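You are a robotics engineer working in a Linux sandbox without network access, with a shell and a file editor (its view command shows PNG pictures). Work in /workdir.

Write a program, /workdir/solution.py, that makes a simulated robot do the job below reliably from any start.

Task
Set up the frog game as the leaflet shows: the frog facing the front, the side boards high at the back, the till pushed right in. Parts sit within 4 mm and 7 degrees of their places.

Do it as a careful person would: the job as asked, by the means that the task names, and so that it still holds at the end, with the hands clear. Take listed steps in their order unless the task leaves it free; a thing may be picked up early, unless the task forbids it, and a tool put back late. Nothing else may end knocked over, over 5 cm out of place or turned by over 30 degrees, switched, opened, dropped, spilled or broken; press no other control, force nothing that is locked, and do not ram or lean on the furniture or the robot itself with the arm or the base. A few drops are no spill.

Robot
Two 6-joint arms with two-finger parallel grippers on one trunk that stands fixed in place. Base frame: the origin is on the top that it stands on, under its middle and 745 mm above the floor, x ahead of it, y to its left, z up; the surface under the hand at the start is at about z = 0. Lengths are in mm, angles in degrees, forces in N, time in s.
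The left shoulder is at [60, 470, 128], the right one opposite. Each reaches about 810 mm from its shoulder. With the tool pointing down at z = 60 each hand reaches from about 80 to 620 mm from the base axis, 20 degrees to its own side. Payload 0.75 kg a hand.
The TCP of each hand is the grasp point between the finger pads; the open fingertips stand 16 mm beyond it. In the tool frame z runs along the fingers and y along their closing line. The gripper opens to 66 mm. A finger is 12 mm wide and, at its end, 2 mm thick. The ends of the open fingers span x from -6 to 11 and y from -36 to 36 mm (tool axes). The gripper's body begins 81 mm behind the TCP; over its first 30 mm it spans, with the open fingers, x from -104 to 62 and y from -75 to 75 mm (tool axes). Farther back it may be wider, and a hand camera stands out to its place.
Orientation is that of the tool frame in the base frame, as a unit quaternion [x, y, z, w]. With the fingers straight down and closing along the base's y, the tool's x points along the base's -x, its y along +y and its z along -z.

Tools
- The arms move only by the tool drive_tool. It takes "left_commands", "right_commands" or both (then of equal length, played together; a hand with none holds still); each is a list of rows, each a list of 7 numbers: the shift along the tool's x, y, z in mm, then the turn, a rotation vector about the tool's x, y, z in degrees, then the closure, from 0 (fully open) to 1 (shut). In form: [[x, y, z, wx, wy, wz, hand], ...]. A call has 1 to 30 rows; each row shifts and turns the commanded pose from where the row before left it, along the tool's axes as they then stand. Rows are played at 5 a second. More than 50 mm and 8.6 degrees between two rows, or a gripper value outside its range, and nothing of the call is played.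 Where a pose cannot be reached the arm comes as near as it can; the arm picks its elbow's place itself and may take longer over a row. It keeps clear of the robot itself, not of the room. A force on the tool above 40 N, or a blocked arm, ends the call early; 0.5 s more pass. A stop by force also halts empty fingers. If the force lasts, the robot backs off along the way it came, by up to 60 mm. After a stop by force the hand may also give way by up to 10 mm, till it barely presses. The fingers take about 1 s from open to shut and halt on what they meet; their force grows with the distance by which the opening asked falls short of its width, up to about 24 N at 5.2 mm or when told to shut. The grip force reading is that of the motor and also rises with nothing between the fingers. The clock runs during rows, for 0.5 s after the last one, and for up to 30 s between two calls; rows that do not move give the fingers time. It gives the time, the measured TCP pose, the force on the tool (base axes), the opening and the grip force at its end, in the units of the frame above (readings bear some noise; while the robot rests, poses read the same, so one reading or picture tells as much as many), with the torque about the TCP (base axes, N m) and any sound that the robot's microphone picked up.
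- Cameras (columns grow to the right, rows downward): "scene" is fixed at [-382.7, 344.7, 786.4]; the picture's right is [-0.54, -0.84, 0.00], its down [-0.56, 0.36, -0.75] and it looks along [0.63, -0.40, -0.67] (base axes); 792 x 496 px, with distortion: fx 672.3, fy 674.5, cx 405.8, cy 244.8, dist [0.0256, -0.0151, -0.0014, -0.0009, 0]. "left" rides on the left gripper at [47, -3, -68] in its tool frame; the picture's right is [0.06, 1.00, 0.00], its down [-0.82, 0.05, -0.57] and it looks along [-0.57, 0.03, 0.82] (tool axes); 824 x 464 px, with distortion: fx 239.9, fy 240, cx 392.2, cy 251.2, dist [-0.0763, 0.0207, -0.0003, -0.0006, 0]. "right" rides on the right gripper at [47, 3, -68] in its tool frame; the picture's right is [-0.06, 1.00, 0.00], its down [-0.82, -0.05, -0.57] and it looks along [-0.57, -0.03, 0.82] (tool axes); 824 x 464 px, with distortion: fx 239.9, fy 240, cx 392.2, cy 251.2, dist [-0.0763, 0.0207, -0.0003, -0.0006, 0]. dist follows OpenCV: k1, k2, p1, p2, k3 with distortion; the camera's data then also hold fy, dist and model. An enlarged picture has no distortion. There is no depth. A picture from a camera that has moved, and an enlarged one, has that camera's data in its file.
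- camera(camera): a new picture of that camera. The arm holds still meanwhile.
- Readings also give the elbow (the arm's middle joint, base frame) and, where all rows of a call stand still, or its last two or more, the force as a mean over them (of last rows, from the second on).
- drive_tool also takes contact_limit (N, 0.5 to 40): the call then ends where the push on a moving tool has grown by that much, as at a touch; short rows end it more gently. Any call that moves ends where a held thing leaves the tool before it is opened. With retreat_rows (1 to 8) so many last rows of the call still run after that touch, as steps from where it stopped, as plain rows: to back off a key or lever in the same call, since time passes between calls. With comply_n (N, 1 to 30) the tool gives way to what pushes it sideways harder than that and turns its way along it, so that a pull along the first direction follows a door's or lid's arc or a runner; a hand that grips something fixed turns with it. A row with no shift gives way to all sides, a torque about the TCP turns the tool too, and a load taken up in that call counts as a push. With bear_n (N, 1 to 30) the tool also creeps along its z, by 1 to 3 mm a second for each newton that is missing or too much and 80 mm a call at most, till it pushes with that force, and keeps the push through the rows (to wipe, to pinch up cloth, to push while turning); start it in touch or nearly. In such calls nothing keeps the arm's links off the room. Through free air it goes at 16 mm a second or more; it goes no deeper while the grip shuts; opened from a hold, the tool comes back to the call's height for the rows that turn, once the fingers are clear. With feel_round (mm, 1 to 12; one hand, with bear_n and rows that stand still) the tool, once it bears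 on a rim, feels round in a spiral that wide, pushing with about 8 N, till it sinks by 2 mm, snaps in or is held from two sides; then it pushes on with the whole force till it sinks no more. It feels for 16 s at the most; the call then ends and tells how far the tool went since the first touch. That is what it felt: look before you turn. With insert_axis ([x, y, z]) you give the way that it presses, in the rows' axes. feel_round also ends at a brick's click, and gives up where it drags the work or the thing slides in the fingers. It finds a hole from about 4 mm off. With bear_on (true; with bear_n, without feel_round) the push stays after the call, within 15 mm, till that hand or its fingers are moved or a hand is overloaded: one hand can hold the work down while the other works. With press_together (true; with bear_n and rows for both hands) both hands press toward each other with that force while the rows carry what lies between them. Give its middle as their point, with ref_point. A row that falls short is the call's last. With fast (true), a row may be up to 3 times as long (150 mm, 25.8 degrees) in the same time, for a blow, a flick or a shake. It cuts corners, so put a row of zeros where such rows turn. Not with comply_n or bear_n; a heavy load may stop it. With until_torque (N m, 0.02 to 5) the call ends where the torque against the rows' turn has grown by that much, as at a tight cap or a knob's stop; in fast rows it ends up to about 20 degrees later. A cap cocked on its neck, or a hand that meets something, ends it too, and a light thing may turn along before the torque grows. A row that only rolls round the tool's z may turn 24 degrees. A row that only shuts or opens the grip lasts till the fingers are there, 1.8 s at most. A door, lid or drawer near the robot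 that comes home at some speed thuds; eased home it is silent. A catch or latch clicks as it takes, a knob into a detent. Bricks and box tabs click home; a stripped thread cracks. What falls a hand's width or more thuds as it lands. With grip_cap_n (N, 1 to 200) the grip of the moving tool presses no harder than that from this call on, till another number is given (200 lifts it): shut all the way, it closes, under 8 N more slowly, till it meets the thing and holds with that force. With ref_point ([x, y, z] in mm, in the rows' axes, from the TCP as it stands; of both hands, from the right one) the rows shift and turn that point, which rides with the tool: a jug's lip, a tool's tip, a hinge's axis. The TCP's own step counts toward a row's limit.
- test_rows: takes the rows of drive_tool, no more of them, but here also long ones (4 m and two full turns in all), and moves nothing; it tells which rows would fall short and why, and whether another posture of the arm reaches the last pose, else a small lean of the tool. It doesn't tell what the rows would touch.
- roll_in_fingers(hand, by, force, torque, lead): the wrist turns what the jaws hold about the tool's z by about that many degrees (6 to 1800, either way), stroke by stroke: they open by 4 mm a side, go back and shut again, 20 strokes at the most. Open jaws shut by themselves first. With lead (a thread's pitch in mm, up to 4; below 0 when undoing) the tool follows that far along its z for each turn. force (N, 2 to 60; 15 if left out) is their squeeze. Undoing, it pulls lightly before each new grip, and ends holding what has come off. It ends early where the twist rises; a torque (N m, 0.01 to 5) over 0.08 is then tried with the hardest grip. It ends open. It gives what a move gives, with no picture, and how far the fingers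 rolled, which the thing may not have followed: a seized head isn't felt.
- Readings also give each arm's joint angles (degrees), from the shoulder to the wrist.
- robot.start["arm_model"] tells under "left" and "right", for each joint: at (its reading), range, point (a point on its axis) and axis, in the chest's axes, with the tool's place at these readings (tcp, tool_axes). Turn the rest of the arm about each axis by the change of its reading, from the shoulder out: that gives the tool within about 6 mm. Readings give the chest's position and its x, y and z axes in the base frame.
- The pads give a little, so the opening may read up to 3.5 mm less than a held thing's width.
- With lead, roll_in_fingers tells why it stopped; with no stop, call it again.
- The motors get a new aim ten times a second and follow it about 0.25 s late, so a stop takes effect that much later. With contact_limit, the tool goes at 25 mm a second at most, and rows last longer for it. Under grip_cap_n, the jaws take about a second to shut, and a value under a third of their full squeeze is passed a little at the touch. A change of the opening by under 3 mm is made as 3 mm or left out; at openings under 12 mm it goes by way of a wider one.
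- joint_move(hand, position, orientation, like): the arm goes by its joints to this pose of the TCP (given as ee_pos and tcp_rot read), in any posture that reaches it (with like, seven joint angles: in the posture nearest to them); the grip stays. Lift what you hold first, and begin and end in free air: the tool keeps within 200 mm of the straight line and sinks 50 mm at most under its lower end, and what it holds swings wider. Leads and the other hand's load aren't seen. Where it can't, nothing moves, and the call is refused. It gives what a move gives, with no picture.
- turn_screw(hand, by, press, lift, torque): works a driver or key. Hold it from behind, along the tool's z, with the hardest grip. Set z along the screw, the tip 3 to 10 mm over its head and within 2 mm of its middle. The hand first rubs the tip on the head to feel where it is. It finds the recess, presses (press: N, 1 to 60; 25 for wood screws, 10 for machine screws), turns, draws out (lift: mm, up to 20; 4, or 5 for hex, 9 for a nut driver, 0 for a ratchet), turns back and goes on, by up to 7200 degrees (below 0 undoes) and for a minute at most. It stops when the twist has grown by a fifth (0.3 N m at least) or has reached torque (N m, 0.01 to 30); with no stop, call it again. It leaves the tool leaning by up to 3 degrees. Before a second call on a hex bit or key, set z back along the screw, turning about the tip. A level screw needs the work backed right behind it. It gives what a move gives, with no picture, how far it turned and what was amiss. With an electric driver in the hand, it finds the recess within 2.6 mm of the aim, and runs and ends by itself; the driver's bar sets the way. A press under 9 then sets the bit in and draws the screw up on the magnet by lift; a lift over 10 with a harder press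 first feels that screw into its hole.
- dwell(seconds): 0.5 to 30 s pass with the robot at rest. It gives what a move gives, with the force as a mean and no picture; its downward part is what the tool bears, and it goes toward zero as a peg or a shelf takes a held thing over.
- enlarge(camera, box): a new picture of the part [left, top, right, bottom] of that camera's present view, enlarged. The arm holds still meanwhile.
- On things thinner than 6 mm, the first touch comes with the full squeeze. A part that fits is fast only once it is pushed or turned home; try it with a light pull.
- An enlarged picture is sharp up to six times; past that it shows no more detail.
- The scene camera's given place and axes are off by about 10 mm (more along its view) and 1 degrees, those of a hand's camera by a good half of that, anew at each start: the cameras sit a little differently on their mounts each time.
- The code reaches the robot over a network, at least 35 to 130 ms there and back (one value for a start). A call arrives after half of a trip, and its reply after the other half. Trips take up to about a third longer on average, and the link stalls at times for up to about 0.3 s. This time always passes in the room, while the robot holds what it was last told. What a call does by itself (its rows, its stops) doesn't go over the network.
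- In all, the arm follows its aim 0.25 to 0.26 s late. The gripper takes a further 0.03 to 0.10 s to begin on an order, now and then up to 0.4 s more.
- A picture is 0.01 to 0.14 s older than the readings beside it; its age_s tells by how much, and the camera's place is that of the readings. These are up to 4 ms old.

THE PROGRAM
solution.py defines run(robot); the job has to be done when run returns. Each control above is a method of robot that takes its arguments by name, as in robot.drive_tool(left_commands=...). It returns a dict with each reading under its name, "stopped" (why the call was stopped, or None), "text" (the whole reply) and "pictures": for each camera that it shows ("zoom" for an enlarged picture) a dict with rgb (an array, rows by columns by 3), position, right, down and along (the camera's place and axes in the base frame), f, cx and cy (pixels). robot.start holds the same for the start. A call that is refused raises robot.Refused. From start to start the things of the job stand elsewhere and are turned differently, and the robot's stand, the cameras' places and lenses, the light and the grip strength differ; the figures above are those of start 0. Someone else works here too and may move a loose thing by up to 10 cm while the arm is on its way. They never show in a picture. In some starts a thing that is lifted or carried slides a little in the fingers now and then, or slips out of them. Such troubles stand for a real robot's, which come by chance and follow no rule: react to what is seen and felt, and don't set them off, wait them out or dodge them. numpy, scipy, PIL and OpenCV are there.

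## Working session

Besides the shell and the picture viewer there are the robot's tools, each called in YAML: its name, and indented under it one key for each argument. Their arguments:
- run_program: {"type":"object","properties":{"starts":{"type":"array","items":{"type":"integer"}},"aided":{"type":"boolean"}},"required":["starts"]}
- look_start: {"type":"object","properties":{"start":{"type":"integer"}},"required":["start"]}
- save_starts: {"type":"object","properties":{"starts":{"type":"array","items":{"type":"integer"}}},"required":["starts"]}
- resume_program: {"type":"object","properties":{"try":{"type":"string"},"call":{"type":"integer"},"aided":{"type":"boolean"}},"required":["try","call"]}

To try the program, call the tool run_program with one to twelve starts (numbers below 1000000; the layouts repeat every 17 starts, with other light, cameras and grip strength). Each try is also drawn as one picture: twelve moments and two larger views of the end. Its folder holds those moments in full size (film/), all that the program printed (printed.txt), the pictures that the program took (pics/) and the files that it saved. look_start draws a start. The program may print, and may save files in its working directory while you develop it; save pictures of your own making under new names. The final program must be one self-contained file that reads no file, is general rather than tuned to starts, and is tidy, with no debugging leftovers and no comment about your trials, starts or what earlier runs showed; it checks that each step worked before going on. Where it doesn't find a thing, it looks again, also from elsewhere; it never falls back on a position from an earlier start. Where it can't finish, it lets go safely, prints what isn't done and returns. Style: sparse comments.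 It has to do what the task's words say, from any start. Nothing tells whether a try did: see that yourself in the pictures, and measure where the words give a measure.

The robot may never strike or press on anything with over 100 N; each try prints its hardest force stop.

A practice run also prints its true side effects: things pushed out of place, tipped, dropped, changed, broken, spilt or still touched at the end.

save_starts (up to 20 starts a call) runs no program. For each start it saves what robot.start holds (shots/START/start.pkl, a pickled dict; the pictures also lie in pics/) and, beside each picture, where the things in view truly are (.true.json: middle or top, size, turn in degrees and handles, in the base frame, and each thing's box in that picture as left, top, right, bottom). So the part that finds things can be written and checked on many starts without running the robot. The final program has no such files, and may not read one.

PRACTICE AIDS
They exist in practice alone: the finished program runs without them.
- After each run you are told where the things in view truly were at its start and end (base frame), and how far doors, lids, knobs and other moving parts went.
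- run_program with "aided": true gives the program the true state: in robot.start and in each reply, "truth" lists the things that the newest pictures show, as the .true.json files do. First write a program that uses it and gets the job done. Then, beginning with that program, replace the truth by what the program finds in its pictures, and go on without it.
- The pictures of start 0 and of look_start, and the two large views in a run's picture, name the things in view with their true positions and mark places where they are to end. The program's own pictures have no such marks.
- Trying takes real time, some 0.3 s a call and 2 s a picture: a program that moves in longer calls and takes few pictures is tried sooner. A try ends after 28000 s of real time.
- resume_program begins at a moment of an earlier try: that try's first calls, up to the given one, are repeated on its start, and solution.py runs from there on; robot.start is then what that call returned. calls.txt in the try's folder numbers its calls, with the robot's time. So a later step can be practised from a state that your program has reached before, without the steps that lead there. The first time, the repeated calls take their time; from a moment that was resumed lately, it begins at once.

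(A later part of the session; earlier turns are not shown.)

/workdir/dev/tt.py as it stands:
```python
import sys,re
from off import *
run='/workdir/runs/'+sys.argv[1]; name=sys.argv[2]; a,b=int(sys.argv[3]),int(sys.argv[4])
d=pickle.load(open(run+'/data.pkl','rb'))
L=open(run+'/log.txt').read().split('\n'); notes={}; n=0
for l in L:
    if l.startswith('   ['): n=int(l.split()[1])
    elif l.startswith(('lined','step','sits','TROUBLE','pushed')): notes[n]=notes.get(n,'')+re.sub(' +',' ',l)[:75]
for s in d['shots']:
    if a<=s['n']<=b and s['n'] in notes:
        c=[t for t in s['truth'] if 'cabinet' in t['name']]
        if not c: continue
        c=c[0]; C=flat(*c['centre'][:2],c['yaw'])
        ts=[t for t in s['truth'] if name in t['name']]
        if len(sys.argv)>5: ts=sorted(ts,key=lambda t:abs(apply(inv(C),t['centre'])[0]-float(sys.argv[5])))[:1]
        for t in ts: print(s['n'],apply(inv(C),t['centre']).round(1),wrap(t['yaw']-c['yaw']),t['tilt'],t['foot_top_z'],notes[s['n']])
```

run_program:
  starts: [512,513,514,515,516,520,523,529,530,531,532,533]
  aided: true

```text
start 512: the program ran to its end; ended at 954 s after 597 calls; force stops 0; side effects: none; picture: runs/024_start512/film.png
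truly, at the start (base frame, mm): frog game cabinet middle [229.0, -12.0, 48.0], turned -71.0 degrees; arched back board middle [342.0, 241.0, 66.0], turned -20.0 degrees; sloping side board middle [370.0, 320.0, 46.0], turned -20.0 degrees; little bridge middle [290.0, -332.0, 19.0], turned -82.0 degrees; sloping side board middle [356.0, 280.0, 46.0], turned -20.0 degrees; little bridge middle [328.0, -440.0, 19.0], turned -87.0 degrees; brass frog middle [363.0, -259.0, 29.0], turned -55.0 degrees; paddle wheel middle [208.0, -468.0, 15.0], turned -14.0 degrees; token till middle [157.0, -292.0, 21.0], turned -77.0 degrees; board rest middle [356.0, 280.0, 12.0], turned -110.0 degrees; game leaflet middle [544.0, -418.0, 133.0], turned -91.0 degrees
truly, at the end (base frame, mm): frog game cabinet middle [243.0, -14.0, 48.0], turned -65.0 degrees; arched back board middle [334.0, 28.0, 120.0], turned -65.0 degrees; sloping side board middle [188.0, 105.0, 100.0], turned 25.0 degrees; little bridge middle [153.0, 39.0, 81.0], turned -65.0 degrees; sloping side board middle [298.0, -132.0, 100.0], turned 25.0 degrees; little bridge middle [223.0, -116.0, 81.0], turned -66.0 degrees; brass frog middle [273.0, -1.0, 91.0], turned -66.0 degrees; paddle wheel middle [188.0, -39.0, 86.0], turned 25.0 degrees; token till middle [169.0, -49.0, 31.0], turned -65.0 degrees; board rest middle [356.0, 281.0, 12.0], turned -110.0 degrees; game leaflet middle [544.0, -418.0, 133.0], turned -91.0 degrees; brass polish tin middle [565.0, 470.0, 55.0], turned -80.0 degrees
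The frog game is set up.
1133 s real

start 513: the program ran to its end; ended at 1197 s after 741 calls; force stops 0; side effects: none; picture: runs/024_start513/film.png
truly, at the start (base frame, mm): frog game cabinet middle [214.0, -15.0, 48.0], turned -100.0 degrees; arched back board middle [155.0, 226.0, 66.0], turned -18.0 degrees; sloping side board middle [181.0, 306.0, 46.0], turned -18.0 degrees; little bridge middle [241.0, -326.0, 19.0], turned -74.0 degrees; sloping side board middle [168.0, 266.0, 46.0], turned -18.0 degrees; little bridge middle [307.0, -379.0, 19.0], turned -118.0 degrees; brass frog middle [323.0, -254.0, 29.0], turned -79.0 degrees; paddle wheel middle [177.0, -261.0, 15.0], turned -12.0 degrees; token till middle [46.0, -265.0, 21.0], turned -118.0 degrees; board rest middle [168.0, 266.0, 12.0], turned -108.0 degrees; game leaflet middle [483.0, -415.0, 133.0], turned -91.0 degrees
truly, at the end (base frame, mm): frog game cabinet middle [232.0, -36.0, 48.0], turned -89.0 degrees; arched back board middle [332.0, -34.0, 120.0], turned 91.0 degrees; sloping side board middle [231.0, 95.0, 100.0], turned 1.0 degrees; little bridge middle [173.0, -122.0, 81.0], turned -89.0 degrees; sloping side board middle [233.0, -167.0, 100.0], turned 1.0 degrees; little bridge middle [171.0, 48.0, 81.0], turned -89.0 degrees; brass frog middle [264.0, -35.0, 91.0], turned -89.0 degrees; paddle wheel middle [172.0, -38.0, 86.0], turned 0.0 degrees; token till middle [147.0, -37.0, 31.0], turned -89.0 degrees; board rest middle [168.0, 267.0, 12.0], turned -108.0 degrees; game leaflet middle [483.0, -415.0, 133.0], turned -91.0 degrees; brass polish tin middle [515.0, 520.0, 55.0], turned -80.0 degrees
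The frog game is set up.
1623 s real

start 514: the program ran to its end; ended at 1398 s after 857 calls; force stops 0; side effects: none; picture: runs/024_start514/film.png
truly, at the start (base frame, mm): frog game cabinet middle [199.0, -40.0, 48.0], turned -91.0 degrees; arched back board middle [400.0, 191.0, 66.0], turned 27.0 degrees; sloping side board middle [362.0, 266.0, 46.0], turned 27.0 degrees; little bridge middle [270.0, -295.0, 19.0], turned -68.0 degrees; sloping side board middle [381.0, 228.0, 46.0], turned 27.0 degrees; little bridge middle [344.0, -381.0, 19.0], turned -110.0 degrees; brass frog middle [375.0, -282.0, 29.0], turned -61.0 degrees; paddle wheel middle [253.0, -446.0, 15.0], turned -14.0 degrees; token till middle [157.0, -308.0, 21.0], turned -106.0 degrees; board rest middle [381.0, 228.0, 12.0], turned -63.0 degrees; game leaflet middle [537.0, -457.0, 133.0], turned -91.0 degrees
truly, at the end (base frame, mm): frog game cabinet middle [228.0, -62.0, 48.0], turned -77.0 degrees; arched back board middle [325.0, -38.0, 120.0], turned 103.0 degrees; sloping side board middle [199.0, 66.0, 100.0], turned 13.0 degrees; little bridge middle [151.0, 7.0, 81.0], turned 103.0 degrees; sloping side board middle [258.0, -189.0, 100.0], turned 13.0 degrees; little bridge middle [189.0, -158.0, 81.0], turned -77.0 degrees; brass frog middle [260.0, -55.0, 91.0], turned -77.0 degrees; paddle wheel middle [170.0, -77.0, 86.0], turned 13.0 degrees; token till middle [148.0, -81.0, 31.0], turned -77.0 degrees; board rest middle [381.0, 228.0, 12.0], turned -63.0 degrees; game leaflet middle [537.0, -457.0, 133.0], turned -91.0 degrees; brass polish tin middle [565.0, 470.0, 55.0], turned -80.0 degrees
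the right side board does not go in
the left arm has no free way
the left arm has no free way
the left arm has no free way
the left arm has no free way
the left arm has no free way
the left arm has no free way
the left arm has no free way
the left arm has no free way
The frog game is set up.
1757 s real

start 515: the program ran to its end; ended at 1318 s after 852 calls; force stops 0; side effects: none; picture: runs/024_start515/film.png
truly, at the start (base frame, mm): frog game cabinet middle [198.0, -22.0, 48.0], turned -79.0 degrees; arched back board middle [187.0, 233.0, 66.0], turned -31.0 degrees; sloping side board middle [230.0, 305.0, 46.0], turned -31.0 degrees; little bridge middle [291.0, -375.0, 19.0], turned -97.0 degrees; sloping side board middle [209.0, 269.0, 46.0], turned -31.0 degrees; little bridge middle [380.0, -441.0, 19.0], turned -64.0 degrees; brass frog middle [357.0, -271.0, 29.0], turned -112.0 degrees; paddle wheel middle [237.0, -412.0, 15.0], turned 23.0 degrees; token till middle [109.0, -315.0, 21.0], turned -116.0 degrees; game leaflet middle [541.0, -387.0, 133.0], turned -91.0 degrees; board rest middle [209.0, 269.0, 12.0], turned -121.0 degrees; brass polish tin middle [565.0, 470.0, 55.0], turned -80.0 degrees
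truly, at the end (base frame, mm): frog game cabinet middle [222.0, -33.0, 48.0], turned -68.0 degrees; arched back board middle [315.0, 5.0, 120.0], turned 112.0 degrees; sloping side board middle [174.0, 89.0, 100.0], turned 22.0 degrees; little bridge middle [135.0, 24.0, 81.0], turned -68.0 degrees; sloping side board middle [271.0, -154.0, 100.0], turned 22.0 degrees; little bridge middle [198.0, -134.0, 81.0], turned 112.0 degrees; brass frog middle [253.0, -21.0, 91.0], turned -68.0 degrees; paddle wheel middle [167.0, -57.0, 86.0], turned 22.0 degrees; token till middle [146.0, -64.0, 31.0], turned -68.0 degrees; board rest middle [210.0, 272.0, 12.0], turned -121.0 degrees; game leaflet middle [541.0, -387.0, 133.0], turned -91.0 degrees; brass polish tin middle [565.0, 470.0, 55.0], turned -80.0 degrees
the till does not go in
The frog game is set up.
1779 s real

start 516: the program crashed; ended at 0 s after 0 calls; force stops 0; side effects: none; picture: runs/024_start516/film.png
truly, at the start (base frame, mm): frog game cabinet middle [225.0, 16.0, 48.0], turned -82.0 degrees; arched back board middle [306.0, 236.0, 66.0], turned -10.0 degrees; sloping side board middle [320.0, 319.0, 46.0], turned -10.0 degrees; little bridge middle [235.0, -341.0, 19.0], turned -90.0 degrees; sloping side board middle [313.0, 278.0, 46.0], turned -10.0 degrees; little bridge middle [301.0, -348.0, 19.0], turned -63.0 degrees; brass frog middle [319.0, -244.0, 29.0], turned -99.0 degrees; paddle wheel middle [158.0, -340.0, 15.0], turned -15.0 degrees; token till middle [103.0, -226.0, 21.0], turned -83.0 degrees; board rest middle [313.0, 278.0, 12.0], turned -100.0 degrees; game leaflet middle [475.0, -392.0, 133.0], turned -90.0 degrees
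truly, at the end (base frame, mm): frog game cabinet middle [225.0, 16.0, 48.0], turned -82.0 degrees; arched back board middle [306.0, 236.0, 66.0], turned -10.0 degrees; sloping side board middle [320.0, 319.0, 46.0], turned -10.0 degrees; little bridge middle [235.0, -341.0, 19.0], turned -90.0 degrees; sloping side board middle [313.0, 278.0, 46.0], turned -10.0 degrees; little bridge middle [301.0, -348.0, 19.0], turned -63.0 degrees; brass frog middle [319.0, -244.0, 29.0], turned -99.0 degrees; paddle wheel middle [158.0, -340.0, 15.0], turned -15.0 degrees; token till middle [103.0, -226.0, 21.0], turned -83.0 degrees; board rest middle [313.0, 278.0, 12.0], turned -100.0 degrees; game leaflet middle [475.0, -392.0, 133.0], turned -90.0 degrees
the right camera does not show its fingers
1 s real
Traceback (most recent call last):
  File "/workdir/dev/rec.py", line 43, in main
    try: fg.run(robot)
         ~~~~~~^^^^^^^
  File "/workdir/dev/fg.py", line 1829, in run
    game.attempt(game.park, arm)
    ~~~~~~~~~~~~^^^^^^^^^^^^^^^^
  File "/workdir/dev/fg.py", line 1775, in attempt
    action()
    ~~~~~~^^
  File "/workdir/dev/fg.py", line 1773, in <lambda>
    for action in [lambda: step(*args)] + [self.recover] * 3:
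                           ~~~~^^^^^^^
  File "/workdir/dev/fg.py", line 1204, in park
    self.travel(arm, arm.berth)
    ~~~~~~~~~~~^^^^^^^^^^^^^^^^
  File "/workdir/dev/fg.py", line 1200, in travel
    arm.play(path)
    ~~~~~~~~^^^^^^
  File "/workdir/dev/rec.py", line 15, in play
    try: _play(self,path)
         ~~~~~^^^^^^^^^^^
  File "/workdir/dev/fg.py", line 788, in play
    step = inv(self.command) @ self.order(q)
           ~~~^^^^^^^^^^^^^^
  File "/workdir/dev/fg.py", line 42, in inv
    return pose(-T[:3, :3].T @ T[:3, 3], T[:3, :3].T)
                 ~^^^^^^^^
TypeError: 'NoneType' object is not subscriptable

start 520: the program ran to its end; ended at 3480 s after 2341 calls; force stops 0; side effects: none; picture: runs/024_start520/film.png
truly, at the start (base frame, mm): frog game cabinet middle [210.0, -31.0, 48.0], turned -84.0 degrees; arched back board middle [336.0, 212.0, 66.0], turned 35.0 degrees; sloping side board middle [288.0, 281.0, 46.0], turned 35.0 degrees; little bridge middle [293.0, -327.0, 19.0], turned -77.0 degrees; sloping side board middle [312.0, 247.0, 46.0], turned 35.0 degrees; little bridge middle [329.0, -456.0, 19.0], turned -123.0 degrees; brass frog middle [372.0, -300.0, 29.0], turned -79.0 degrees; paddle wheel middle [215.0, -436.0, 15.0], turned 25.0 degrees; token till middle [131.0, -283.0, 21.0], turned -103.0 degrees; board rest middle [312.0, 247.0, 12.0], turned -55.0 degrees; game leaflet middle [533.0, -410.0, 133.0], turned -90.0 degrees
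truly, at the end (base frame, mm): frog game cabinet middle [235.0, -44.0, 48.0], turned -72.0 degrees; arched back board middle [330.0, -14.0, 120.0], turned 108.0 degrees; sloping side board middle [195.0, 80.0, 100.0], turned 18.0 degrees; little bridge middle [152.0, 18.0, 81.0], turned -72.0 degrees; sloping side board middle [275.0, -169.0, 100.0], turned 18.0 degrees; little bridge middle [204.0, -143.0, 81.0], turned -72.0 degrees; brass frog middle [266.0, -35.0, 91.0], turned -72.0 degrees; paddle wheel middle [179.0, -64.0, 86.0], turned 18.0 degrees; token till middle [157.0, -70.0, 31.0], turned -72.0 degrees; board rest middle [311.0, 248.0, 12.0], turned -55.0 degrees; game leaflet middle [533.0, -410.0, 133.0], turned -90.0 degrees; brass polish tin middle [565.0, 470.0, 55.0], turned -80.0 degrees
the frog is not where it was
the till does not go in
the right arm was stopped: stopped in row 8 (right hand): the held thing left the tool; the commanded pose is now the measured one
the till does not go in
the right arm was stopped: stopped in row 7 (right hand): the held thing left the tool; the commanded pose is now the measured one
the till does not go in
the till does not go in
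the till does not go in
the till does not go in
the till does not go in
the till does not go in
the till does not go in
the till does not go in
The frog game is set up.
4495 s real

start 523: the program ran to its end; ended at 1163 s after 742 calls; force stops 0; side effects: none; picture: runs/024_start523/film.png
truly, at the start (base frame, mm): frog game cabinet middle [200.0, -7.0, 48.0], turned -87.0 degrees; arched back board middle [257.0, 225.0, 66.0], turned 26.0 degrees; sloping side board middle [221.0, 300.0, 46.0], turned 26.0 degrees; little bridge middle [198.0, -278.0, 19.0], turned -103.0 degrees; sloping side board middle [239.0, 263.0, 46.0], turned 26.0 degrees; little bridge middle [323.0, -460.0, 19.0], turned -98.0 degrees; brass frog middle [337.0, -277.0, 29.0], turned -113.0 degrees; paddle wheel middle [201.0, -438.0, 15.0], turned 27.0 degrees; token till middle [84.0, -295.0, 21.0], turned -115.0 degrees; board rest middle [239.0, 263.0, 12.0], turned -64.0 degrees; game leaflet middle [519.0, -440.0, 133.0], turned -89.0 degrees
truly, at the end (base frame, mm): frog game cabinet middle [225.0, -28.0, 48.0], turned -74.0 degrees; arched back board middle [320.0, 1.0, 120.0], turned 106.0 degrees; sloping side board middle [189.0, 99.0, 100.0], turned 16.0 degrees; little bridge middle [190.0, -126.0, 81.0], turned -74.0 degrees; sloping side board middle [260.0, -154.0, 100.0], turned 16.0 degrees; little bridge middle [144.0, 38.0, 81.0], turned -74.0 degrees; brass frog middle [256.0, -19.0, 91.0], turned -74.0 degrees; paddle wheel middle [167.0, -45.0, 86.0], turned 16.0 degrees; token till middle [145.0, -50.0, 31.0], turned -74.0 degrees; board rest middle [238.0, 265.0, 12.0], turned -64.0 degrees; game leaflet middle [519.0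, -440.0, 133.0], turned -89.0 degrees; brass polish tin middle [565.0, 470.0, 55.0], turned -80.0 degrees
The frog game is set up.
1607 s real

start 529: the program ran to its end; ended at 1361 s after 847 calls; force stops 0; side effects: none; picture: runs/024_start529/film.png
truly, at the start (base frame, mm): frog game cabinet middle [229.0, -12.0, 48.0], turned -71.0 degrees; arched back board middle [342.0, 241.0, 66.0], turned -20.0 degrees; sloping side board middle [370.0, 320.0, 46.0], turned -20.0 degrees; little bridge middle [290.0, -332.0, 19.0], turned -82.0 degrees; sloping side board middle [356.0, 280.0, 46.0], turned -20.0 degrees; little bridge middle [328.0, -440.0, 19.0], turned -87.0 degrees; brass frog middle [363.0, -259.0, 29.0], turned -55.0 degrees; paddle wheel middle [208.0, -468.0, 15.0], turned -14.0 degrees; token till middle [157.0, -292.0, 21.0], turned -77.0 degrees; board rest middle [356.0, 280.0, 12.0], turned -110.0 degrees; game leaflet middle [544.0, -418.0, 133.0], turned -91.0 degrees; brass polish tin middle [565.0, 470.0, 55.0], turned -80.0 degrees
truly, at the end (base frame, mm): frog game cabinet middle [242.0, -17.0, 48.0], turned -66.0 degrees; arched back board middle [332.0, 25.0, 120.0], turned -65.0 degrees; sloping side board middle [188.0, 102.0, 100.0], turned 24.0 degrees; little bridge middle [152.0, 35.0, 81.0], turned -66.0 degrees; sloping side board middle [295.0, -136.0, 100.0], turned 25.0 degrees; little bridge middle [222.0, -119.0, 81.0], turned -66.0 degrees; brass frog middle [271.0, -4.0, 91.0], turned -66.0 degrees; paddle wheel middle [188.0, -43.0, 86.0], turned 24.0 degrees; token till middle [167.0, -52.0, 31.0], turned -66.0 degrees; board rest middle [356.0, 281.0, 12.0], turned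 -110.0 degrees; game leaflet middle [544.0, -418.0, 133.0], turned -91.0 degrees; brass polish tin middle [565.0, 470.0, 55.0], turned -80.0 degrees
the right side board does not go in
The frog game is set up.
1701 s real

start 530: the program ran to its end; ended at 1244 s after 796 calls; force stops 0; side effects: none; picture: runs/024_start530/film.png
truly, at the start (base frame, mm): frog game cabinet middle [214.0, -15.0, 48.0], turned -100.0 degrees; arched back board middle [155.0, 226.0, 66.0], turned -18.0 degrees; sloping side board middle [181.0, 306.0, 46.0], turned -18.0 degrees; little bridge middle [241.0, -326.0, 19.0], turned -74.0 degrees; sloping side board middle [168.0, 266.0, 46.0], turned -18.0 degrees; little bridge middle [307.0, -379.0, 19.0], turned -118.0 degrees; brass frog middle [323.0, -254.0, 29.0], turned -79.0 degrees; paddle wheel middle [177.0, -261.0, 15.0], turned -12.0 degrees; token till middle [46.0, -265.0, 21.0], turned -118.0 degrees; board rest middle [168.0, 266.0, 12.0], turned -108.0 degrees; game leaflet middle [483.0, -415.0, 133.0], turned -91.0 degrees
truly, at the end (base frame, mm): frog game cabinet middle [237.0, -37.0, 48.0], turned -87.0 degrees; arched back board middle [336.0, -32.0, 120.0], turned 93.0 degrees; sloping side board middle [232.0, 94.0, 100.0], turned 2.0 degrees; little bridge middle [180.0, -124.0, 81.0], turned -87.0 degrees; sloping side board middle [242.0, -168.0, 100.0], turned 3.0 degrees; little bridge middle [174.0, 45.0, 81.0], turned -88.0 degrees; brass frog middle [269.0, -35.0, 91.0], turned -87.0 degrees; paddle wheel middle [177.0, -41.0, 86.0], turned 2.0 degrees; token till middle [153.0, -40.0, 31.0], turned -88.0 degrees; board rest middle [168.0, 268.0, 12.0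], turned -108.0 degrees; game leaflet middle [483.0, -415.0, 133.0], turned -91.0 degrees; brass polish tin middle [515.0, 520.0, 55.0], turned -80.0 degrees
The frog game is set up.
1657 s real

start 531: the program ran to its end; ended at 1322 s after 820 calls; force stops 0; side effects: none; picture: runs/024_start531/film.png
truly, at the start (base frame, mm): frog game cabinet middle [199.0, -40.0, 48.0], turned -91.0 degrees; arched back board middle [400.0, 191.0, 66.0], turned 27.0 degrees; sloping side board middle [362.0, 266.0, 46.0], turned 27.0 degrees; little bridge middle [270.0, -295.0, 19.0], turned -68.0 degrees; sloping side board middle [381.0, 228.0, 46.0], turned 27.0 degrees; little bridge middle [344.0, -381.0, 19.0], turned -110.0 degrees; brass frog middle [375.0, -282.0, 29.0], turned -61.0 degrees; paddle wheel middle [253.0, -446.0, 15.0], turned -14.0 degrees; token till middle [157.0, -308.0, 21.0], turned -106.0 degrees; board rest middle [381.0, 228.0, 12.0], turned -63.0 degrees; game leaflet middle [537.0, -457.0, 133.0], turned -91.0 degrees
truly, at the end (base frame, mm): frog game cabinet middle [231.0, -61.0, 48.0], turned -76.0 degrees; arched back board middle [328.0, -38.0, 120.0], turned 104.0 degrees; sloping side board middle [201.0, 66.0, 100.0], turned 14.0 degrees; little bridge middle [153.0, 7.0, 81.0], turned 104.0 degrees; sloping side board middle [262.0, -188.0, 100.0], turned 14.0 degrees; little bridge middle [193.0, -158.0, 81.0], turned -76.0 degrees; brass frog middle [263.0, -54.0, 91.0], turned -76.0 degrees; paddle wheel middle [173.0, -77.0, 86.0], turned 14.0 degrees; token till middle [151.0, -81.0, 31.0], turned -76.0 degrees; board rest middle [380.0, 230.0, 12.0], turned -62.0 degrees; game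 leaflet middle [537.0, -457.0, 133.0], turned -91.0 degrees; brass polish tin middle [565.0, 470.0, 55.0], turned -80.0 degrees
the paddle wheel is not where it was
the right arm was stopped: stopped in row 7 (right hand): the held thing left the tool; the commanded pose is now the measured one
The frog game is set up.
1678 s real

start 532: the program ran to its end; ended at 1450 s after 875 calls; force stops 0; side effects: none; picture: runs/024_start532/film.png
truly, at the start (base frame, mm): frog game cabinet middle [198.0, -22.0, 48.0], turned -79.0 degrees; arched back board middle [187.0, 233.0, 66.0], turned -31.0 degrees; sloping side board middle [230.0, 305.0, 46.0], turned -31.0 degrees; little bridge middle [291.0, -375.0, 19.0], turned -97.0 degrees; sloping side board middle [209.0, 269.0, 46.0], turned -31.0 degrees; little bridge middle [380.0, -441.0, 19.0], turned -64.0 degrees; brass frog middle [357.0, -271.0, 29.0], turned -112.0 degrees; paddle wheel middle [237.0, -412.0, 15.0], turned 23.0 degrees; token till middle [109.0, -315.0, 21.0], turned -116.0 degrees; game leaflet middle [541.0, -387.0, 133.0], turned -91.0 degrees; board rest middle [209.0, 269.0, 12.0], turned -121.0 degrees
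truly, at the end (base frame, mm): frog game cabinet middle [222.0, -33.0, 48.0], turned -68.0 degrees; arched back board middle [314.0, 5.0, 120.0], turned -68.0 degrees; sloping side board middle [173.0, 88.0, 100.0], turned 22.0 degrees; little bridge middle [135.0, 23.0, 81.0], turned -68.0 degrees; sloping side board middle [271.0, -154.0, 100.0], turned 22.0 degrees; little bridge middle [199.0, -134.0, 81.0], turned 112.0 degrees; brass frog middle [252.0, -21.0, 91.0], turned -68.0 degrees; paddle wheel middle [167.0, -57.0, 86.0], turned 22.0 degrees; token till middle [146.0, -65.0, 31.0], turned -68.0 degrees; board rest middle [209.0, 270.0, 12.0], turned -121.0 degrees; game leaflet middle [541.0, -387.0, 133.0], turned -91.0 degrees; brass polish tin middle [565.0, 470.0, 55.0], turned -80.0 degrees
the left arm was stopped: stopped in row 6 (left hand): the held thing left the tool; the commanded pose is now the measured one
the till does not go in
The frog game is set up.
1814 s real

start 533: the program ran to its end; ended at 1110 s after 665 calls; force stops 0; side effects: none; picture: runs/024_start533/film.png
truly, at the start (base frame, mm): frog game cabinet middle [225.0, 16.0, 48.0], turned -82.0 degrees; arched back board middle [306.0, 236.0, 66.0], turned -10.0 degrees; sloping side board middle [320.0, 319.0, 46.0], turned -10.0 degrees; little bridge middle [235.0, -341.0, 19.0], turned -90.0 degrees; sloping side board middle [313.0, 278.0, 46.0], turned -10.0 degrees; little bridge middle [301.0, -348.0, 19.0], turned -63.0 degrees; brass frog middle [319.0, -244.0, 29.0], turned -99.0 degrees; paddle wheel middle [158.0, -340.0, 15.0], turned -15.0 degrees; token till middle [103.0, -226.0, 21.0], turned -83.0 degrees; board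 rest middle [313.0, 278.0, 12.0], turned -100.0 degrees; game leaflet middle [475.0, -392.0, 133.0], turned -90.0 degrees
truly, at the end (base frame, mm): frog game cabinet middle [260.0, -1.0, 48.0], turned -66.0 degrees; arched back board middle [351.0, 40.0, 120.0], turned 114.0 degrees; sloping side board middle [207.0, 118.0, 100.0], turned 24.0 degrees; little bridge middle [240.0, -103.0, 81.0], turned -66.0 degrees; sloping side board middle [313.0, -121.0, 100.0], turned 24.0 degrees; little bridge middle [171.0, 52.0, 81.0], turned -66.0 degrees; brass frog middle [290.0, 11.0, 91.0], turned -66.0 degrees; paddle wheel middle [206.0, -27.0, 86.0], turned 24.0 degrees; token till middle [185.0, -35.0, 31.0], turned -66.0 degrees; board rest middle [313.0, 279.0, 12.0], turned -100.0 degrees; game leaflet middle [475.0, -392.0, 133.0], turned -90.0 degrees; brass polish tin middle [515.0, 520.0, 55.0], turned -80.0 degrees
the right arm was stopped: out of reach
The frog game is set up.
1387 s real
```

```bash
cd /workdir/dev; cat > tries.py <<'E'
import sys,glob,re
for run in sorted(glob.glob(f'/workdir/runs/{sys.argv[1]}_*')):
    cur='';out={};prev=''
    for l in open(run+'/log.txt') if glob.glob(run+'/log.txt') else ():
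        if l.startswith('====='): cur=l[6:].strip()
        elif l.startswith('step'):
            o=out.setdefault(cur,[])
            if prev=='lined': o.append(0)
            o[-1]+=1; prev='step'
        elif l.startswith('lined'): prev='lined'
    print(run[-3:],' | '.join(k[:1]+k.split()[-1][:2]+':'+','.join(map(str,v[:9]))+('..%d'%len(v) if len(v)>9 else '') for k,v in out.items()))
E
python tries.py 024; python tt.py 024_start520 till 480 700 | cut -c1-150 | head -48
```

```text
512 ffr:2 | pwh:3 | lbr:2 | rbr:2 | bbo:4 | rbo:5 | lbo:4 | tti:3,3,3,5
513 ffr:2 | pwh:3 | lbr:2 | rbr:2 | bbo:3,2,3,4 | rbo:4 | lbo:4,2,4 | tti:3,5
514 ffr:2 | pwh:3 | lbr:2 | rbr:2 | bbo:3,2,4,5 | rbo:3,2,2,2,5,2,6 | lbo:4 | tti:6
515 ffr:2 | pwh:3 | lbr:2 | rbr:2 | bbo:3,3,2,5 | rbo:4 | lbo:4 | tti:3,3,3,3,4,3,5
516 
520 ffr:2 | pwh:3 | lbr:2 | rbr:2 | bbo:4,3,4,4 | rbo:5 | lbo:4 | tti:3,3,3,3,3,3,4,3,3..54
523 ffr:2 | pwh:3 | lbr:2,2 | rbr:2 | bbo:4,5,2,4 | rbo:4 | lbo:4 | tti:3,3,3,4
529 ffr:2 | pwh:3 | lbr:2 | rbr:2 | bbo:4,5 | rbo:2,2,2,2,5,4,5 | lbo:4 | tti:3,3,3,4
530 ffr:2 | pwh:3 | lbr:3 | rbr:2 | bbo:4,5,4,5 | rbo:4 | lbo:5 | tti:3,3,3,4
531 ffr:2 | pwh:3 | lbr:3 | rbr:2 | bbo:3,2,3,5 | rbo:4 | lbo:4,2,6 | tti:3,3,3,4
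532 ffr:2 | pwh:3 | lbr:3 | rbr:2 | bbo:4,3,2,5 | rbo:4 | lbo:4 | tti:3,3,3,3,3,3,4
533 ffr:2 | pwh:3 | lbr:2 | rbr:2 | bbo:5 | rbo:4 | lbo:4,2,4 | tti:3,6
496 [ 242.4 -104.9   21. ] -19.0 0 [0.0, 42.0] lined up [-0.32 0.12 -0.41 -0.37 0.25 -1.01] (0, 0)
501 [ 242.4 -104.9   21. ] -19.0 0 [0.0, 42.0] step [ 0.36 1.46 -1.61 0.35 0.12 -1.59] [-1.1 1.2 0.1]
506 [ 242.4 -104.9   21. ] -19.0 0 [0.0, 42.0] step [-2.73 0.83 -0.86 -2.71 -0.17 -0.65] [-3.7 5.6 -2.2]
511 [ 242.4 -104.9   21. ] -19.0 0 [0.0, 42.0] step [-2.99 0.21 1.46 -3. 0.22 -0.45] [ 2.7 -6.5 0.1]
516 [ 242.4 -104.9   21. ] -19.0 0 [0.0, 42.0] step [ 0.54 0.06 2.74 0.54 -0.56 2.15] [ 1.2 -0.9 11.6]
522 [ 242.4 -104.9   21. ] -19.0 0 [0.0, 42.0] sits left side board [0.51 0.58 0.48 1.45 0.57 0.81]
592 [   0.1 -177.7   35. ] 5.0 0 [14.0, 56.0] lined up [-0.96 0.23 -0.88 -0.91 -0.32 -1.22] (0, 0)
597 [  -1.6 -160.3   37. ] 6.0 0 [15.0, 58.0] step [-2.71 -0.45 1.02 -2.78 0.12 0.74] [ 0. -3.3 -0.4]
602 [   5.6 -160.6   36. ] 7.0 0 [14.0, 57.0] step [-4.08 -1.77 -0.07 -4.32 0.34 -0.27] [-0.1 9.2 -3.3]
607 [   6.3 -161.9   36. ] 8.0 0 [15.0, 58.0] step [-4.13 -4.29 0.77 -4.69 0.09 -0.01] [-0.5 10.8 -3.3]
613 [  -0.2 -178.7   36. ] 4.0 0 [14.0, 57.0] lined up [-0.96 1.61 -0.55 -0.77 -0.35 -0.17] (0, -1.4)
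618 [   1.7 -179.3   36. ] 5.0 0 [14.0, 57.0] lined up [ 0.3 0.11 -0.21 0.37 -0.66 -0.09] (0, -1.4)
623 [   0.9 -162.2   36. ] 5.0 1 [14.0, 57.0] step [-0.93 -0.2 0.31 -0.88 -0.7 0.37] [ 0.1 -5.1 0.2]
628 [   6.6 -164.1   36. ] 7.0 1 [14.0, 57.0] step [-4.58 -3.82 0.44 -4.94 -0.79 -0.06] [-1.1 8.6 -3.8]
633 [   7.6 -164.4   36. ] 8.0 1 [14.0, 58.0] step [-4.81 -5.36 0.71 -5.34 -1.2 0. ] [-3.7 9.5 -3. ]
640 [   2.  -175.2   35. ] 5.0 0 [14.0, 57.0] lined up [ 0.46 1.17 -0.41 0.56 0.18 -0.42] (0, 1.4)
645 [   1.2 -158.1   35. ] 5.0 1 [13.0, 57.0] step [-0.5 0.72 -0.36 -0.45 0.18 -0.23] [-0.9 -7.3 1.3]
650 [   6.6 -160.9   36. ] 8.0 1 [14.0, 58.0] step [-5. -4.08 1.25 -5.47 -0.36 0.23] [-1.2 9.6 -3.5]
655 [   7.5 -161.2   36. ] 9.0 1 [14.0, 58.0] step [-5.02 -5.41 1.2 -5.64 -0.61 0.46] [-3.4 7.7 -4.8]
661 [   0.4 -176.8   35. ] 5.0 0 [14.0, 57.0] lined up [ 0.09 1.54 -0.16 0.22 0.24 0.02] (-1.4, 0)
667 [   1. -178.   35.] 6.0 1 [13.0, 57.0] lined up [ 0.65 -0.57 -0.89 0.64 -0.55 -0.61] (-1.4, 0)
672 [  -0.  -161.9   36. ] 5.0 1 [14.0, 58.0] step [-0.72 -1.31 1.01 -0.7 -1.47 0.73] [-0.5 -5.3 0.2]
677 [   6.  -162.8   36. ] 7.0 1 [14.0, 58.0] step [-3.26 -4.02 1.05 -3.53 -1.69 0.99] [-1.3 8.3 -2.5]
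682 [   6.9 -163.1   35. ] 8.0 1 [13.0, 58.0] step [-3.26 -4.72 0.96 -3.75 -0.81 0.42] [-3. 8.3 -2.7]
690 [   3.6 -176.7   35. ] 5.0 0 [14.0, 56.0] lined up [ 0.4 0.96 -0.73 0.5 -0.01 -0.47] (1.4, 0)
695 [   1.8 -159.4   37. ] 5.0 1 [15.0, 59.0] step [-0.49 1.04 2.34 -0.48 0.49 -0.97] [ 0.5 -5.2 -0.6]
700 [   5.6 -160.6   38. ] 7.0 1 [16.0, 60.0] step [-5.53 -2.04 2.08 -5.87 0.78 2.94] [-1.3 2.7 -6.9]
```

View /workdir/runs/024_start516/pics/000_right.png

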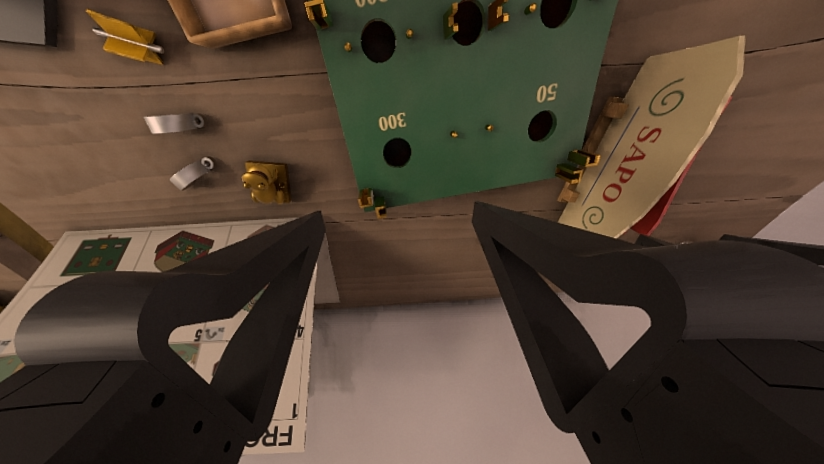

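```bash
cd /workdir/runs; python - <<'E'
import cv2,numpy as np
fs=['024_start520/v/605_sight','024_start520/v/607_sight','023_start503/v/742_sight','023_start503/v/744_sight']
ims=[cv2.imread(f+'.jpg') for f in fs]
cv2.imwrite('/tmp/a.png',np.vstack([np.hstack(ims[k:k+2]) for k in (0,2)]))
E
```

```text
(no output)
```

View /tmp/a.png

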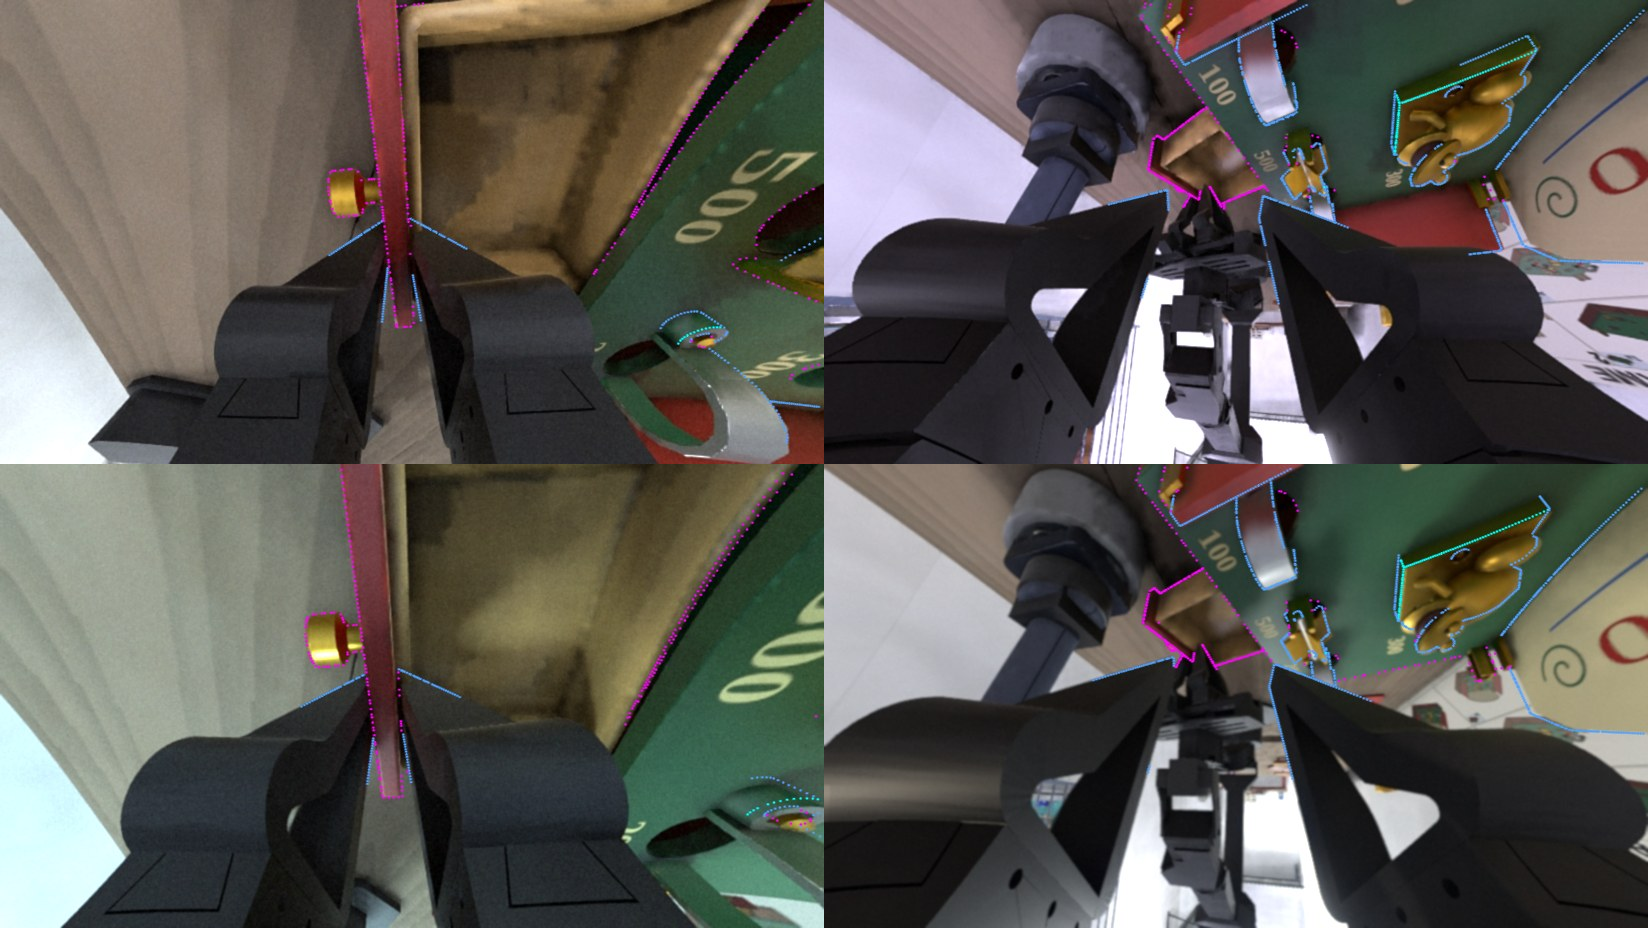

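```bash
cd /workdir/runs; for s in 512 513 514 523 529 530 531 533 515; do echo "## $s"; awk '/===== till/{f=1} f' 024_start$s/log.txt | grep "^lined\|^step\|^sits till" | sed 's/  */ /g; s/step //; s/\] \[.*//' | tail -8 | tr '\n' '|'; echo; done; echo; awk '/===== back b/{f=1} /===== right s/{f=0} f' 024_start5{13,15,31}/log.txt | grep "^lined\|^step\|^sits" | sed 's/  */ /g; s/step //'
```

```text
## 512
lined up [ 0.88 -0.27 1.24 0.96 -1.13 0.78] (-1.4, 0)|lined up [-0.82 0.55 -0.37 -0.77 0.08 0.2 ] (-1.4, 0)|[ 0.13 -1.28 0.04 0.11 -1.04 -0.46|[-1.64 -3.45 0.36 -1.84 -1.73 0.95|[-2.16 -1.57 1.48 -2.4 0.44 0.38|[0.49 0.38 1.79 0.48 0.54 2.05|[0.96 0.06 0.94 0.96 0.13 1.61|sits till [0.39 0.23 0.27 0.39 0.32 0.88]|
## 513
lined up [ 1.65 1.1 -0.18 1.77 -0.18 0.48] (0, -1.4)|lined up [ 0.11 -0.32 -1.13 0.12 -0.45 -1.12] (0, -1.4)|[-0.42 0.35 0.4 -0.43 0.47 0.32|[-2.89 -2.07 0.25 -3.16 0.26 0.08|[-2.55 -3.4 0.91 -2.97 0.04 0.25|[-0.86 0.02 2.06 -0.91 -0.45 -0.98|[0.66 0.34 0.4 0.66 0.15 0.46|sits till [1.16 0.25 0.76 1.16 0.46 1.24]|
## 514
[-0.4 -2.32 0.99 -0.31 -3.18 1.4 |[-1.27 -1.82 -1.7 -1.48 -0.02 -1.1 |[-3.11 -1.01 2.14 -3.35 1.06 1.5 |[-3.08 -2.77 0.96 -3.56 1.09 0.17|[-0.4 1.31 -0.02 -0.41 0.89 -0.46|[ 0.84 -1.88 0.05 0.83 -1.23 0.56|sits till [-0.04 -0.19 0.49 -0.11 0.15 -3.3 ]|sits till [ 0.72 0.16 0.33 0.72 0.29 -0.31]|
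## 523
[-3.88 -3.24 0.39 -4.36 0.61 0.2 |[-4.17 -3.66 1.2 -4.73 0.63 -0.27|lined up [ 0.83 0.45 -1.81 0.92 -0.55 -0.48] (-1.4, 0)|[-1.26 -1.21 -0.8 -1.33 -0.55 -0.69|[-2.69 -0.64 0.69 -2.84 0.7 0.37|[-0.79 0.79 0.31 -0.79 1.08 -0.45|[ 0.87 0.97 -0.74 0.87 0.44 -0.3 |sits till [0.52 0.14 0.96 0.52 0.26 0.86]|
## 529
lined up [ 1.61 -0.33 0.06 1.72 -1.48 1.18] (-1.4, 0)|lined up [ 0.01 -0.13 -0.22 0.01 -0.12 -0.69] (-1.4, 0)|[-1.44 -1.14 -0.11 -1.48 -0.78 -0.78|[-1.82 -2.38 1.12 -2.09 -0.11 0.67|[-0.66 -1.5 0.9 -0.66 -1.39 0.63|[ 0.28 -0.72 -1.07 0.28 -0.75 -0.57|sits till [-1.17 0.31 3.02 -1.19 2.27 3.91]|sits till [0.8 0.28 0.71 0.8 0.3 1.57]|
## 530
lined up [ 1.77 0.93 -1.23 1.82 0.46 -1.07] (-1.4, 0)|lined up [ 1.23 0.75 -0.3 1.32 -0.16 -0.22] (-1.4, 0)|lined up [-0.86 -0.41 0.72 -0.86 -0.39 1. ] (-1.4, 0)|[-1.37 -0.83 0.56 -1.42 -0.34 0.39|[-2.23 -1.54 0.06 -2.41 0.09 0.12|[-0.98 -0.53 -2.18 -1.01 0.09 0.46|[ 0.67 2.2 -0.32 0.67 1.88 -0.68|sits till [ 0.07 -0.09 1.35 0.06 0.34 0.31]|
## 531
[-3.68 -5.3 -0.37 -4.25 -0.83 -0.96|lined up [ 1.82 1.76 -0.32 2.03 -0.49 0.13] (-1.4, 0)|lined up [ 0.05 -0.33 -1.24 0.04 -0.21 -1.01] (-1.4, 0)|[-0.89 -1.22 -0.03 -0.89 -1.23 -0.22|[-2.37 -1.4 0.52 -2.43 -0.87 -0.35|[-0.7 -0.64 -1.19 -0.71 -0.76 0.2 |[-0.16 1. -0.79 -0.16 -0.22 -1.07|sits till [ 0.05 -0.14 0.07 0.04 -0.11 -0.92]|
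## 533
lined up [ 0.88 -0.05 0.51 0.9 -0.22 1.08] (0, -1.4)|[-0.9 1.34 3.96 -0.91 1.27 2.36|[ 0.44 -0.49 -2.68 0.46 -0.71 -1.79|[-2.62 -2.39 0.39 -2.8 -0.77 0.23|[-2.99 -1.54 1.51 -3.35 1.46 0.87|[-0.6 0.05 1.53 -0.6 0.01 2.05|[-0.25 0.75 1.65 -0.25 -0.04 1.42|sits till [0.68 0.48 1.18 0.68 0.27 2.04]|
## 515
lined up [ 2.43 -0.02 0.81 2.47 -0.41 0.33] (0, -1.4)|lined up [ 0.26 0.39 0.45 0.29 0.14 -0.02] (0, -1.4)|[-0.6 1.15 1.25 -0.61 1.18 1.21|[-2.52 -2.73 -0.57 -2.72 -0.96 -0.73|[-2.62 -2.23 0.71 -2.98 0.74 -0.02|[ 3.07 -1.11 -0.29 3.04 -0.32 -2.51|[ 0.95 -0.44 -3.37 0.82 -1.74 1.56|sits till [ 0.54 -0.04 1.37 0.53 -0.02 -0.08]|

lined up [ 0.39 -0.28 -0.49 0.36 -0.53 -0.9 ] (0, 0)
[ 0.61 -1.45 -1.67 0.74 -0.34 0.48] [ 0.6 -0.8 3.1]
[-3.16 3.02 2.31 -3.35 -0.64 -0.04] [ 7.9 -11.8 0.2]
[-3.24 4.01 1.82 -3.49 -0.18 -1.19] [ 0.1 -5. 3.4]
lined up [-2.24 -0.67 3.51 -2.69 0.27 -2.36] (0, -1.4)
lined up [ 0.83 0.14 1.01 0.79 -0.36 0.44] (0, -1.4)
[ 3.5 -0.54 0.01 3.9 -0.84 8.95] [ 7.5 -10.1 2.3]
[ 3.87 0.8 -8.8 4.32 -0.75 8.98] [ 6.8 -8.6 1.3]
lined up [ 0.19 -1.43 -1.51 0.23 -0.11 -0.93] (0, 1.4)
lined up [ 0.33 -0.13 -0.67 0.35 0.69 -0.35] (0, 1.4)
[ 0.95 -0.83 -1.93 1.04 -1.38 -0.5 ] [ 1.5 -1.5 2.8]
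[-3.34 1.02 1.39 -3.55 -1.42 -1.49] [ 6.6 -10.2 -0.7]
[-2.97 2.65 8.03 -3.79 -1.67 -1.31] [ 7.3 -12.4 0.8]
lined up [-0.53 -0.66 -0.66 -0.7 2.53 -2.9 ] (-1.4, 0)
lined up [-0.26 -0.28 -0.16 -0.23 0.67 0.23] (-1.4, 0)
[ 0.84 0.11 -1.71 0.94 0.25 -0.12] [ 0.6 -1.3 1.5]
[-1.93 1.9 -0.28 -1.93 0.14 -0.11] [ 8.1 -10.4 0.1]
[-1.38 2.62 -0.09 -1.38 2.48 1.44] [-3.3 4.1 -1.1]
[ 0.43 -0.28 1.75 0.42 -0.48 2.92] [ 2.2 -0.9 7.5]
sits back board [ 1. 0.17 -0.32 1. 0.27 0.76]
lined up [ 0.16 -0.16 -0.57 0.19 0.74 -0.11] (0, 0)
[ 0.08 -0.41 -0.54 0.08 0.13 -0.64] [ 7.2 -13.7 2.9]
[-3.13 1.24 1.79 -3.35 0.44 -1.37] [ 7.2 -14.2 2.5]
[-3.24 2.55 5.6 -3.79 0.54 -1.27] [ 7.9 -15.6 4. ]
lined up [-3.01 0.24 2.49 -3.49 1.09 -3.73] (0, -1.4)
lined up [-0.29 -0.92 -1.11 -0.32 -0.18 -1.59] (0, -1.4)
[ 0.19 -1.37 -0.97 0.24 0.94 -0.02] [ 6. -10.3 1. ]
[-3.23 2.57 2.1 -3.39 1.54 -0.25] [ 7.8 -14. 3.3]
[-2.94 3.46 5.44 -3.39 1.47 -0.44] [ 6.8 -16.6 4.2]
lined up [-1.1 -0.6 0.95 -1.26 -1.34 -1.43] (0, 1.4)
lined up [ 0.04 0.52 0.27 0.01 1.28 -0.23] (0, 1.4)
[ 4.05 -0.71 -1.25 4.47 0.6 8.92] [ 7. -12.4 4.1]
[ 4.55 -1.24 -10.95 4.97 0.04 9.29] [ 4.3 -9.1 2.7]
lined up [ 0.24 -0.03 0.28 0.23 1.79 0.27] (-1.4, 0)
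lined up [ 0.44 -0.01 -0.72 0.51 0.22 0.34] (-1.4, 0)
[ 0.51 -0.25 0.25 0.56 0.19 1.08] [ 6.9 -12.5 1.9]
[-1.67 0.61 1.72 -1.73 -0.29 0.76] [ 5.8 -12.5 1.3]
[-2.22 0.64 3.38 -2.25 0.38 -0.19] [-4.9 7.9 -4.2]
[-2.32 0.4 1.61 -2.35 0.37 -2.29] [ 5.4 -12.5 3.2]
[-0.12 -0.4 2.16 -0.12 0.13 3.46] [0.3 0.2 7.4]
sits back board [ 1.77 -0.15 0.57 1.77 -0.26 0.6 ]
lined up [ 0.29 -0.81 0.29 0.27 -0.67 0.12] (0, 0)
[-0.4 -2.02 0.72 -0.46 -0.56 -0.12] [ 6.8 -12.3 1.9]
[-2.52 1.49 1.82 -2.72 0.17 -1.05] [ 7.6 -15.2 1.9]
[-2.51 1.88 4.91 -2.98 0.35 -1.08] [ 6. -15.7 3.9]
lined up [-1.08 -0.02 0.45 -1.21 0.18 -1.46] (0, -1.4)
[-1.62 1.34 6.89 -1.53 -0.27 8.47] [ 6.6 -14. 4.4]
[-1.45 4.7 7.58 -1.44 -0.12 8.49] [ 6.3 -13.7 7. ]
lined up [-0.42 -1.52 -0.38 -0.54 1.04 -1.98] (0, 1.4)
lined up [-0. -0.56 -0.57 -0. -0.05 -0.58] (0, 1.4)
[-0.3 0.37 0.86 -0.32 -1.04 0.73] [ 5.1 -7.9 3. ]
[-2.62 0.95 2.56 -2.88 -0.95 -1.02] [ 7.9 -13.5 0.8]
[-2.56 1.45 3.94 -2.94 -0.79 -1.05] [ 6. -11.3 0.8]
lined up [-2.25 -1.06 4.32 -2.65 0.37 -0.97] (-1.4, 0)
lined up [-0.06 0.61 0.05 -0.08 0.61 -0.15] (-1.4, 0)
[ 1.07 -0.31 -0.27 1.12 0.3 0.61] [ 6.3 -12.6 2.9]
[-1.24 0.4 0.14 -1.24 -0.27 0.24] [ 7.2 -12.9 1.1]
[-1.7 0.41 3.66 -1.72 0.52 0.6 ] [-5.1 10.5 -5. ]
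[-1.71 0.64 0. -1.74 0.75 -3.85] [ 1.4 -4.3 3.4]
[ 0.34 -0.16 2.87 0.33 -0.12 1.94] [-0.9 4. 4.6]
sits back board [ 0.81 -0.36 0.67 0.81 -0.5 0.58]
```

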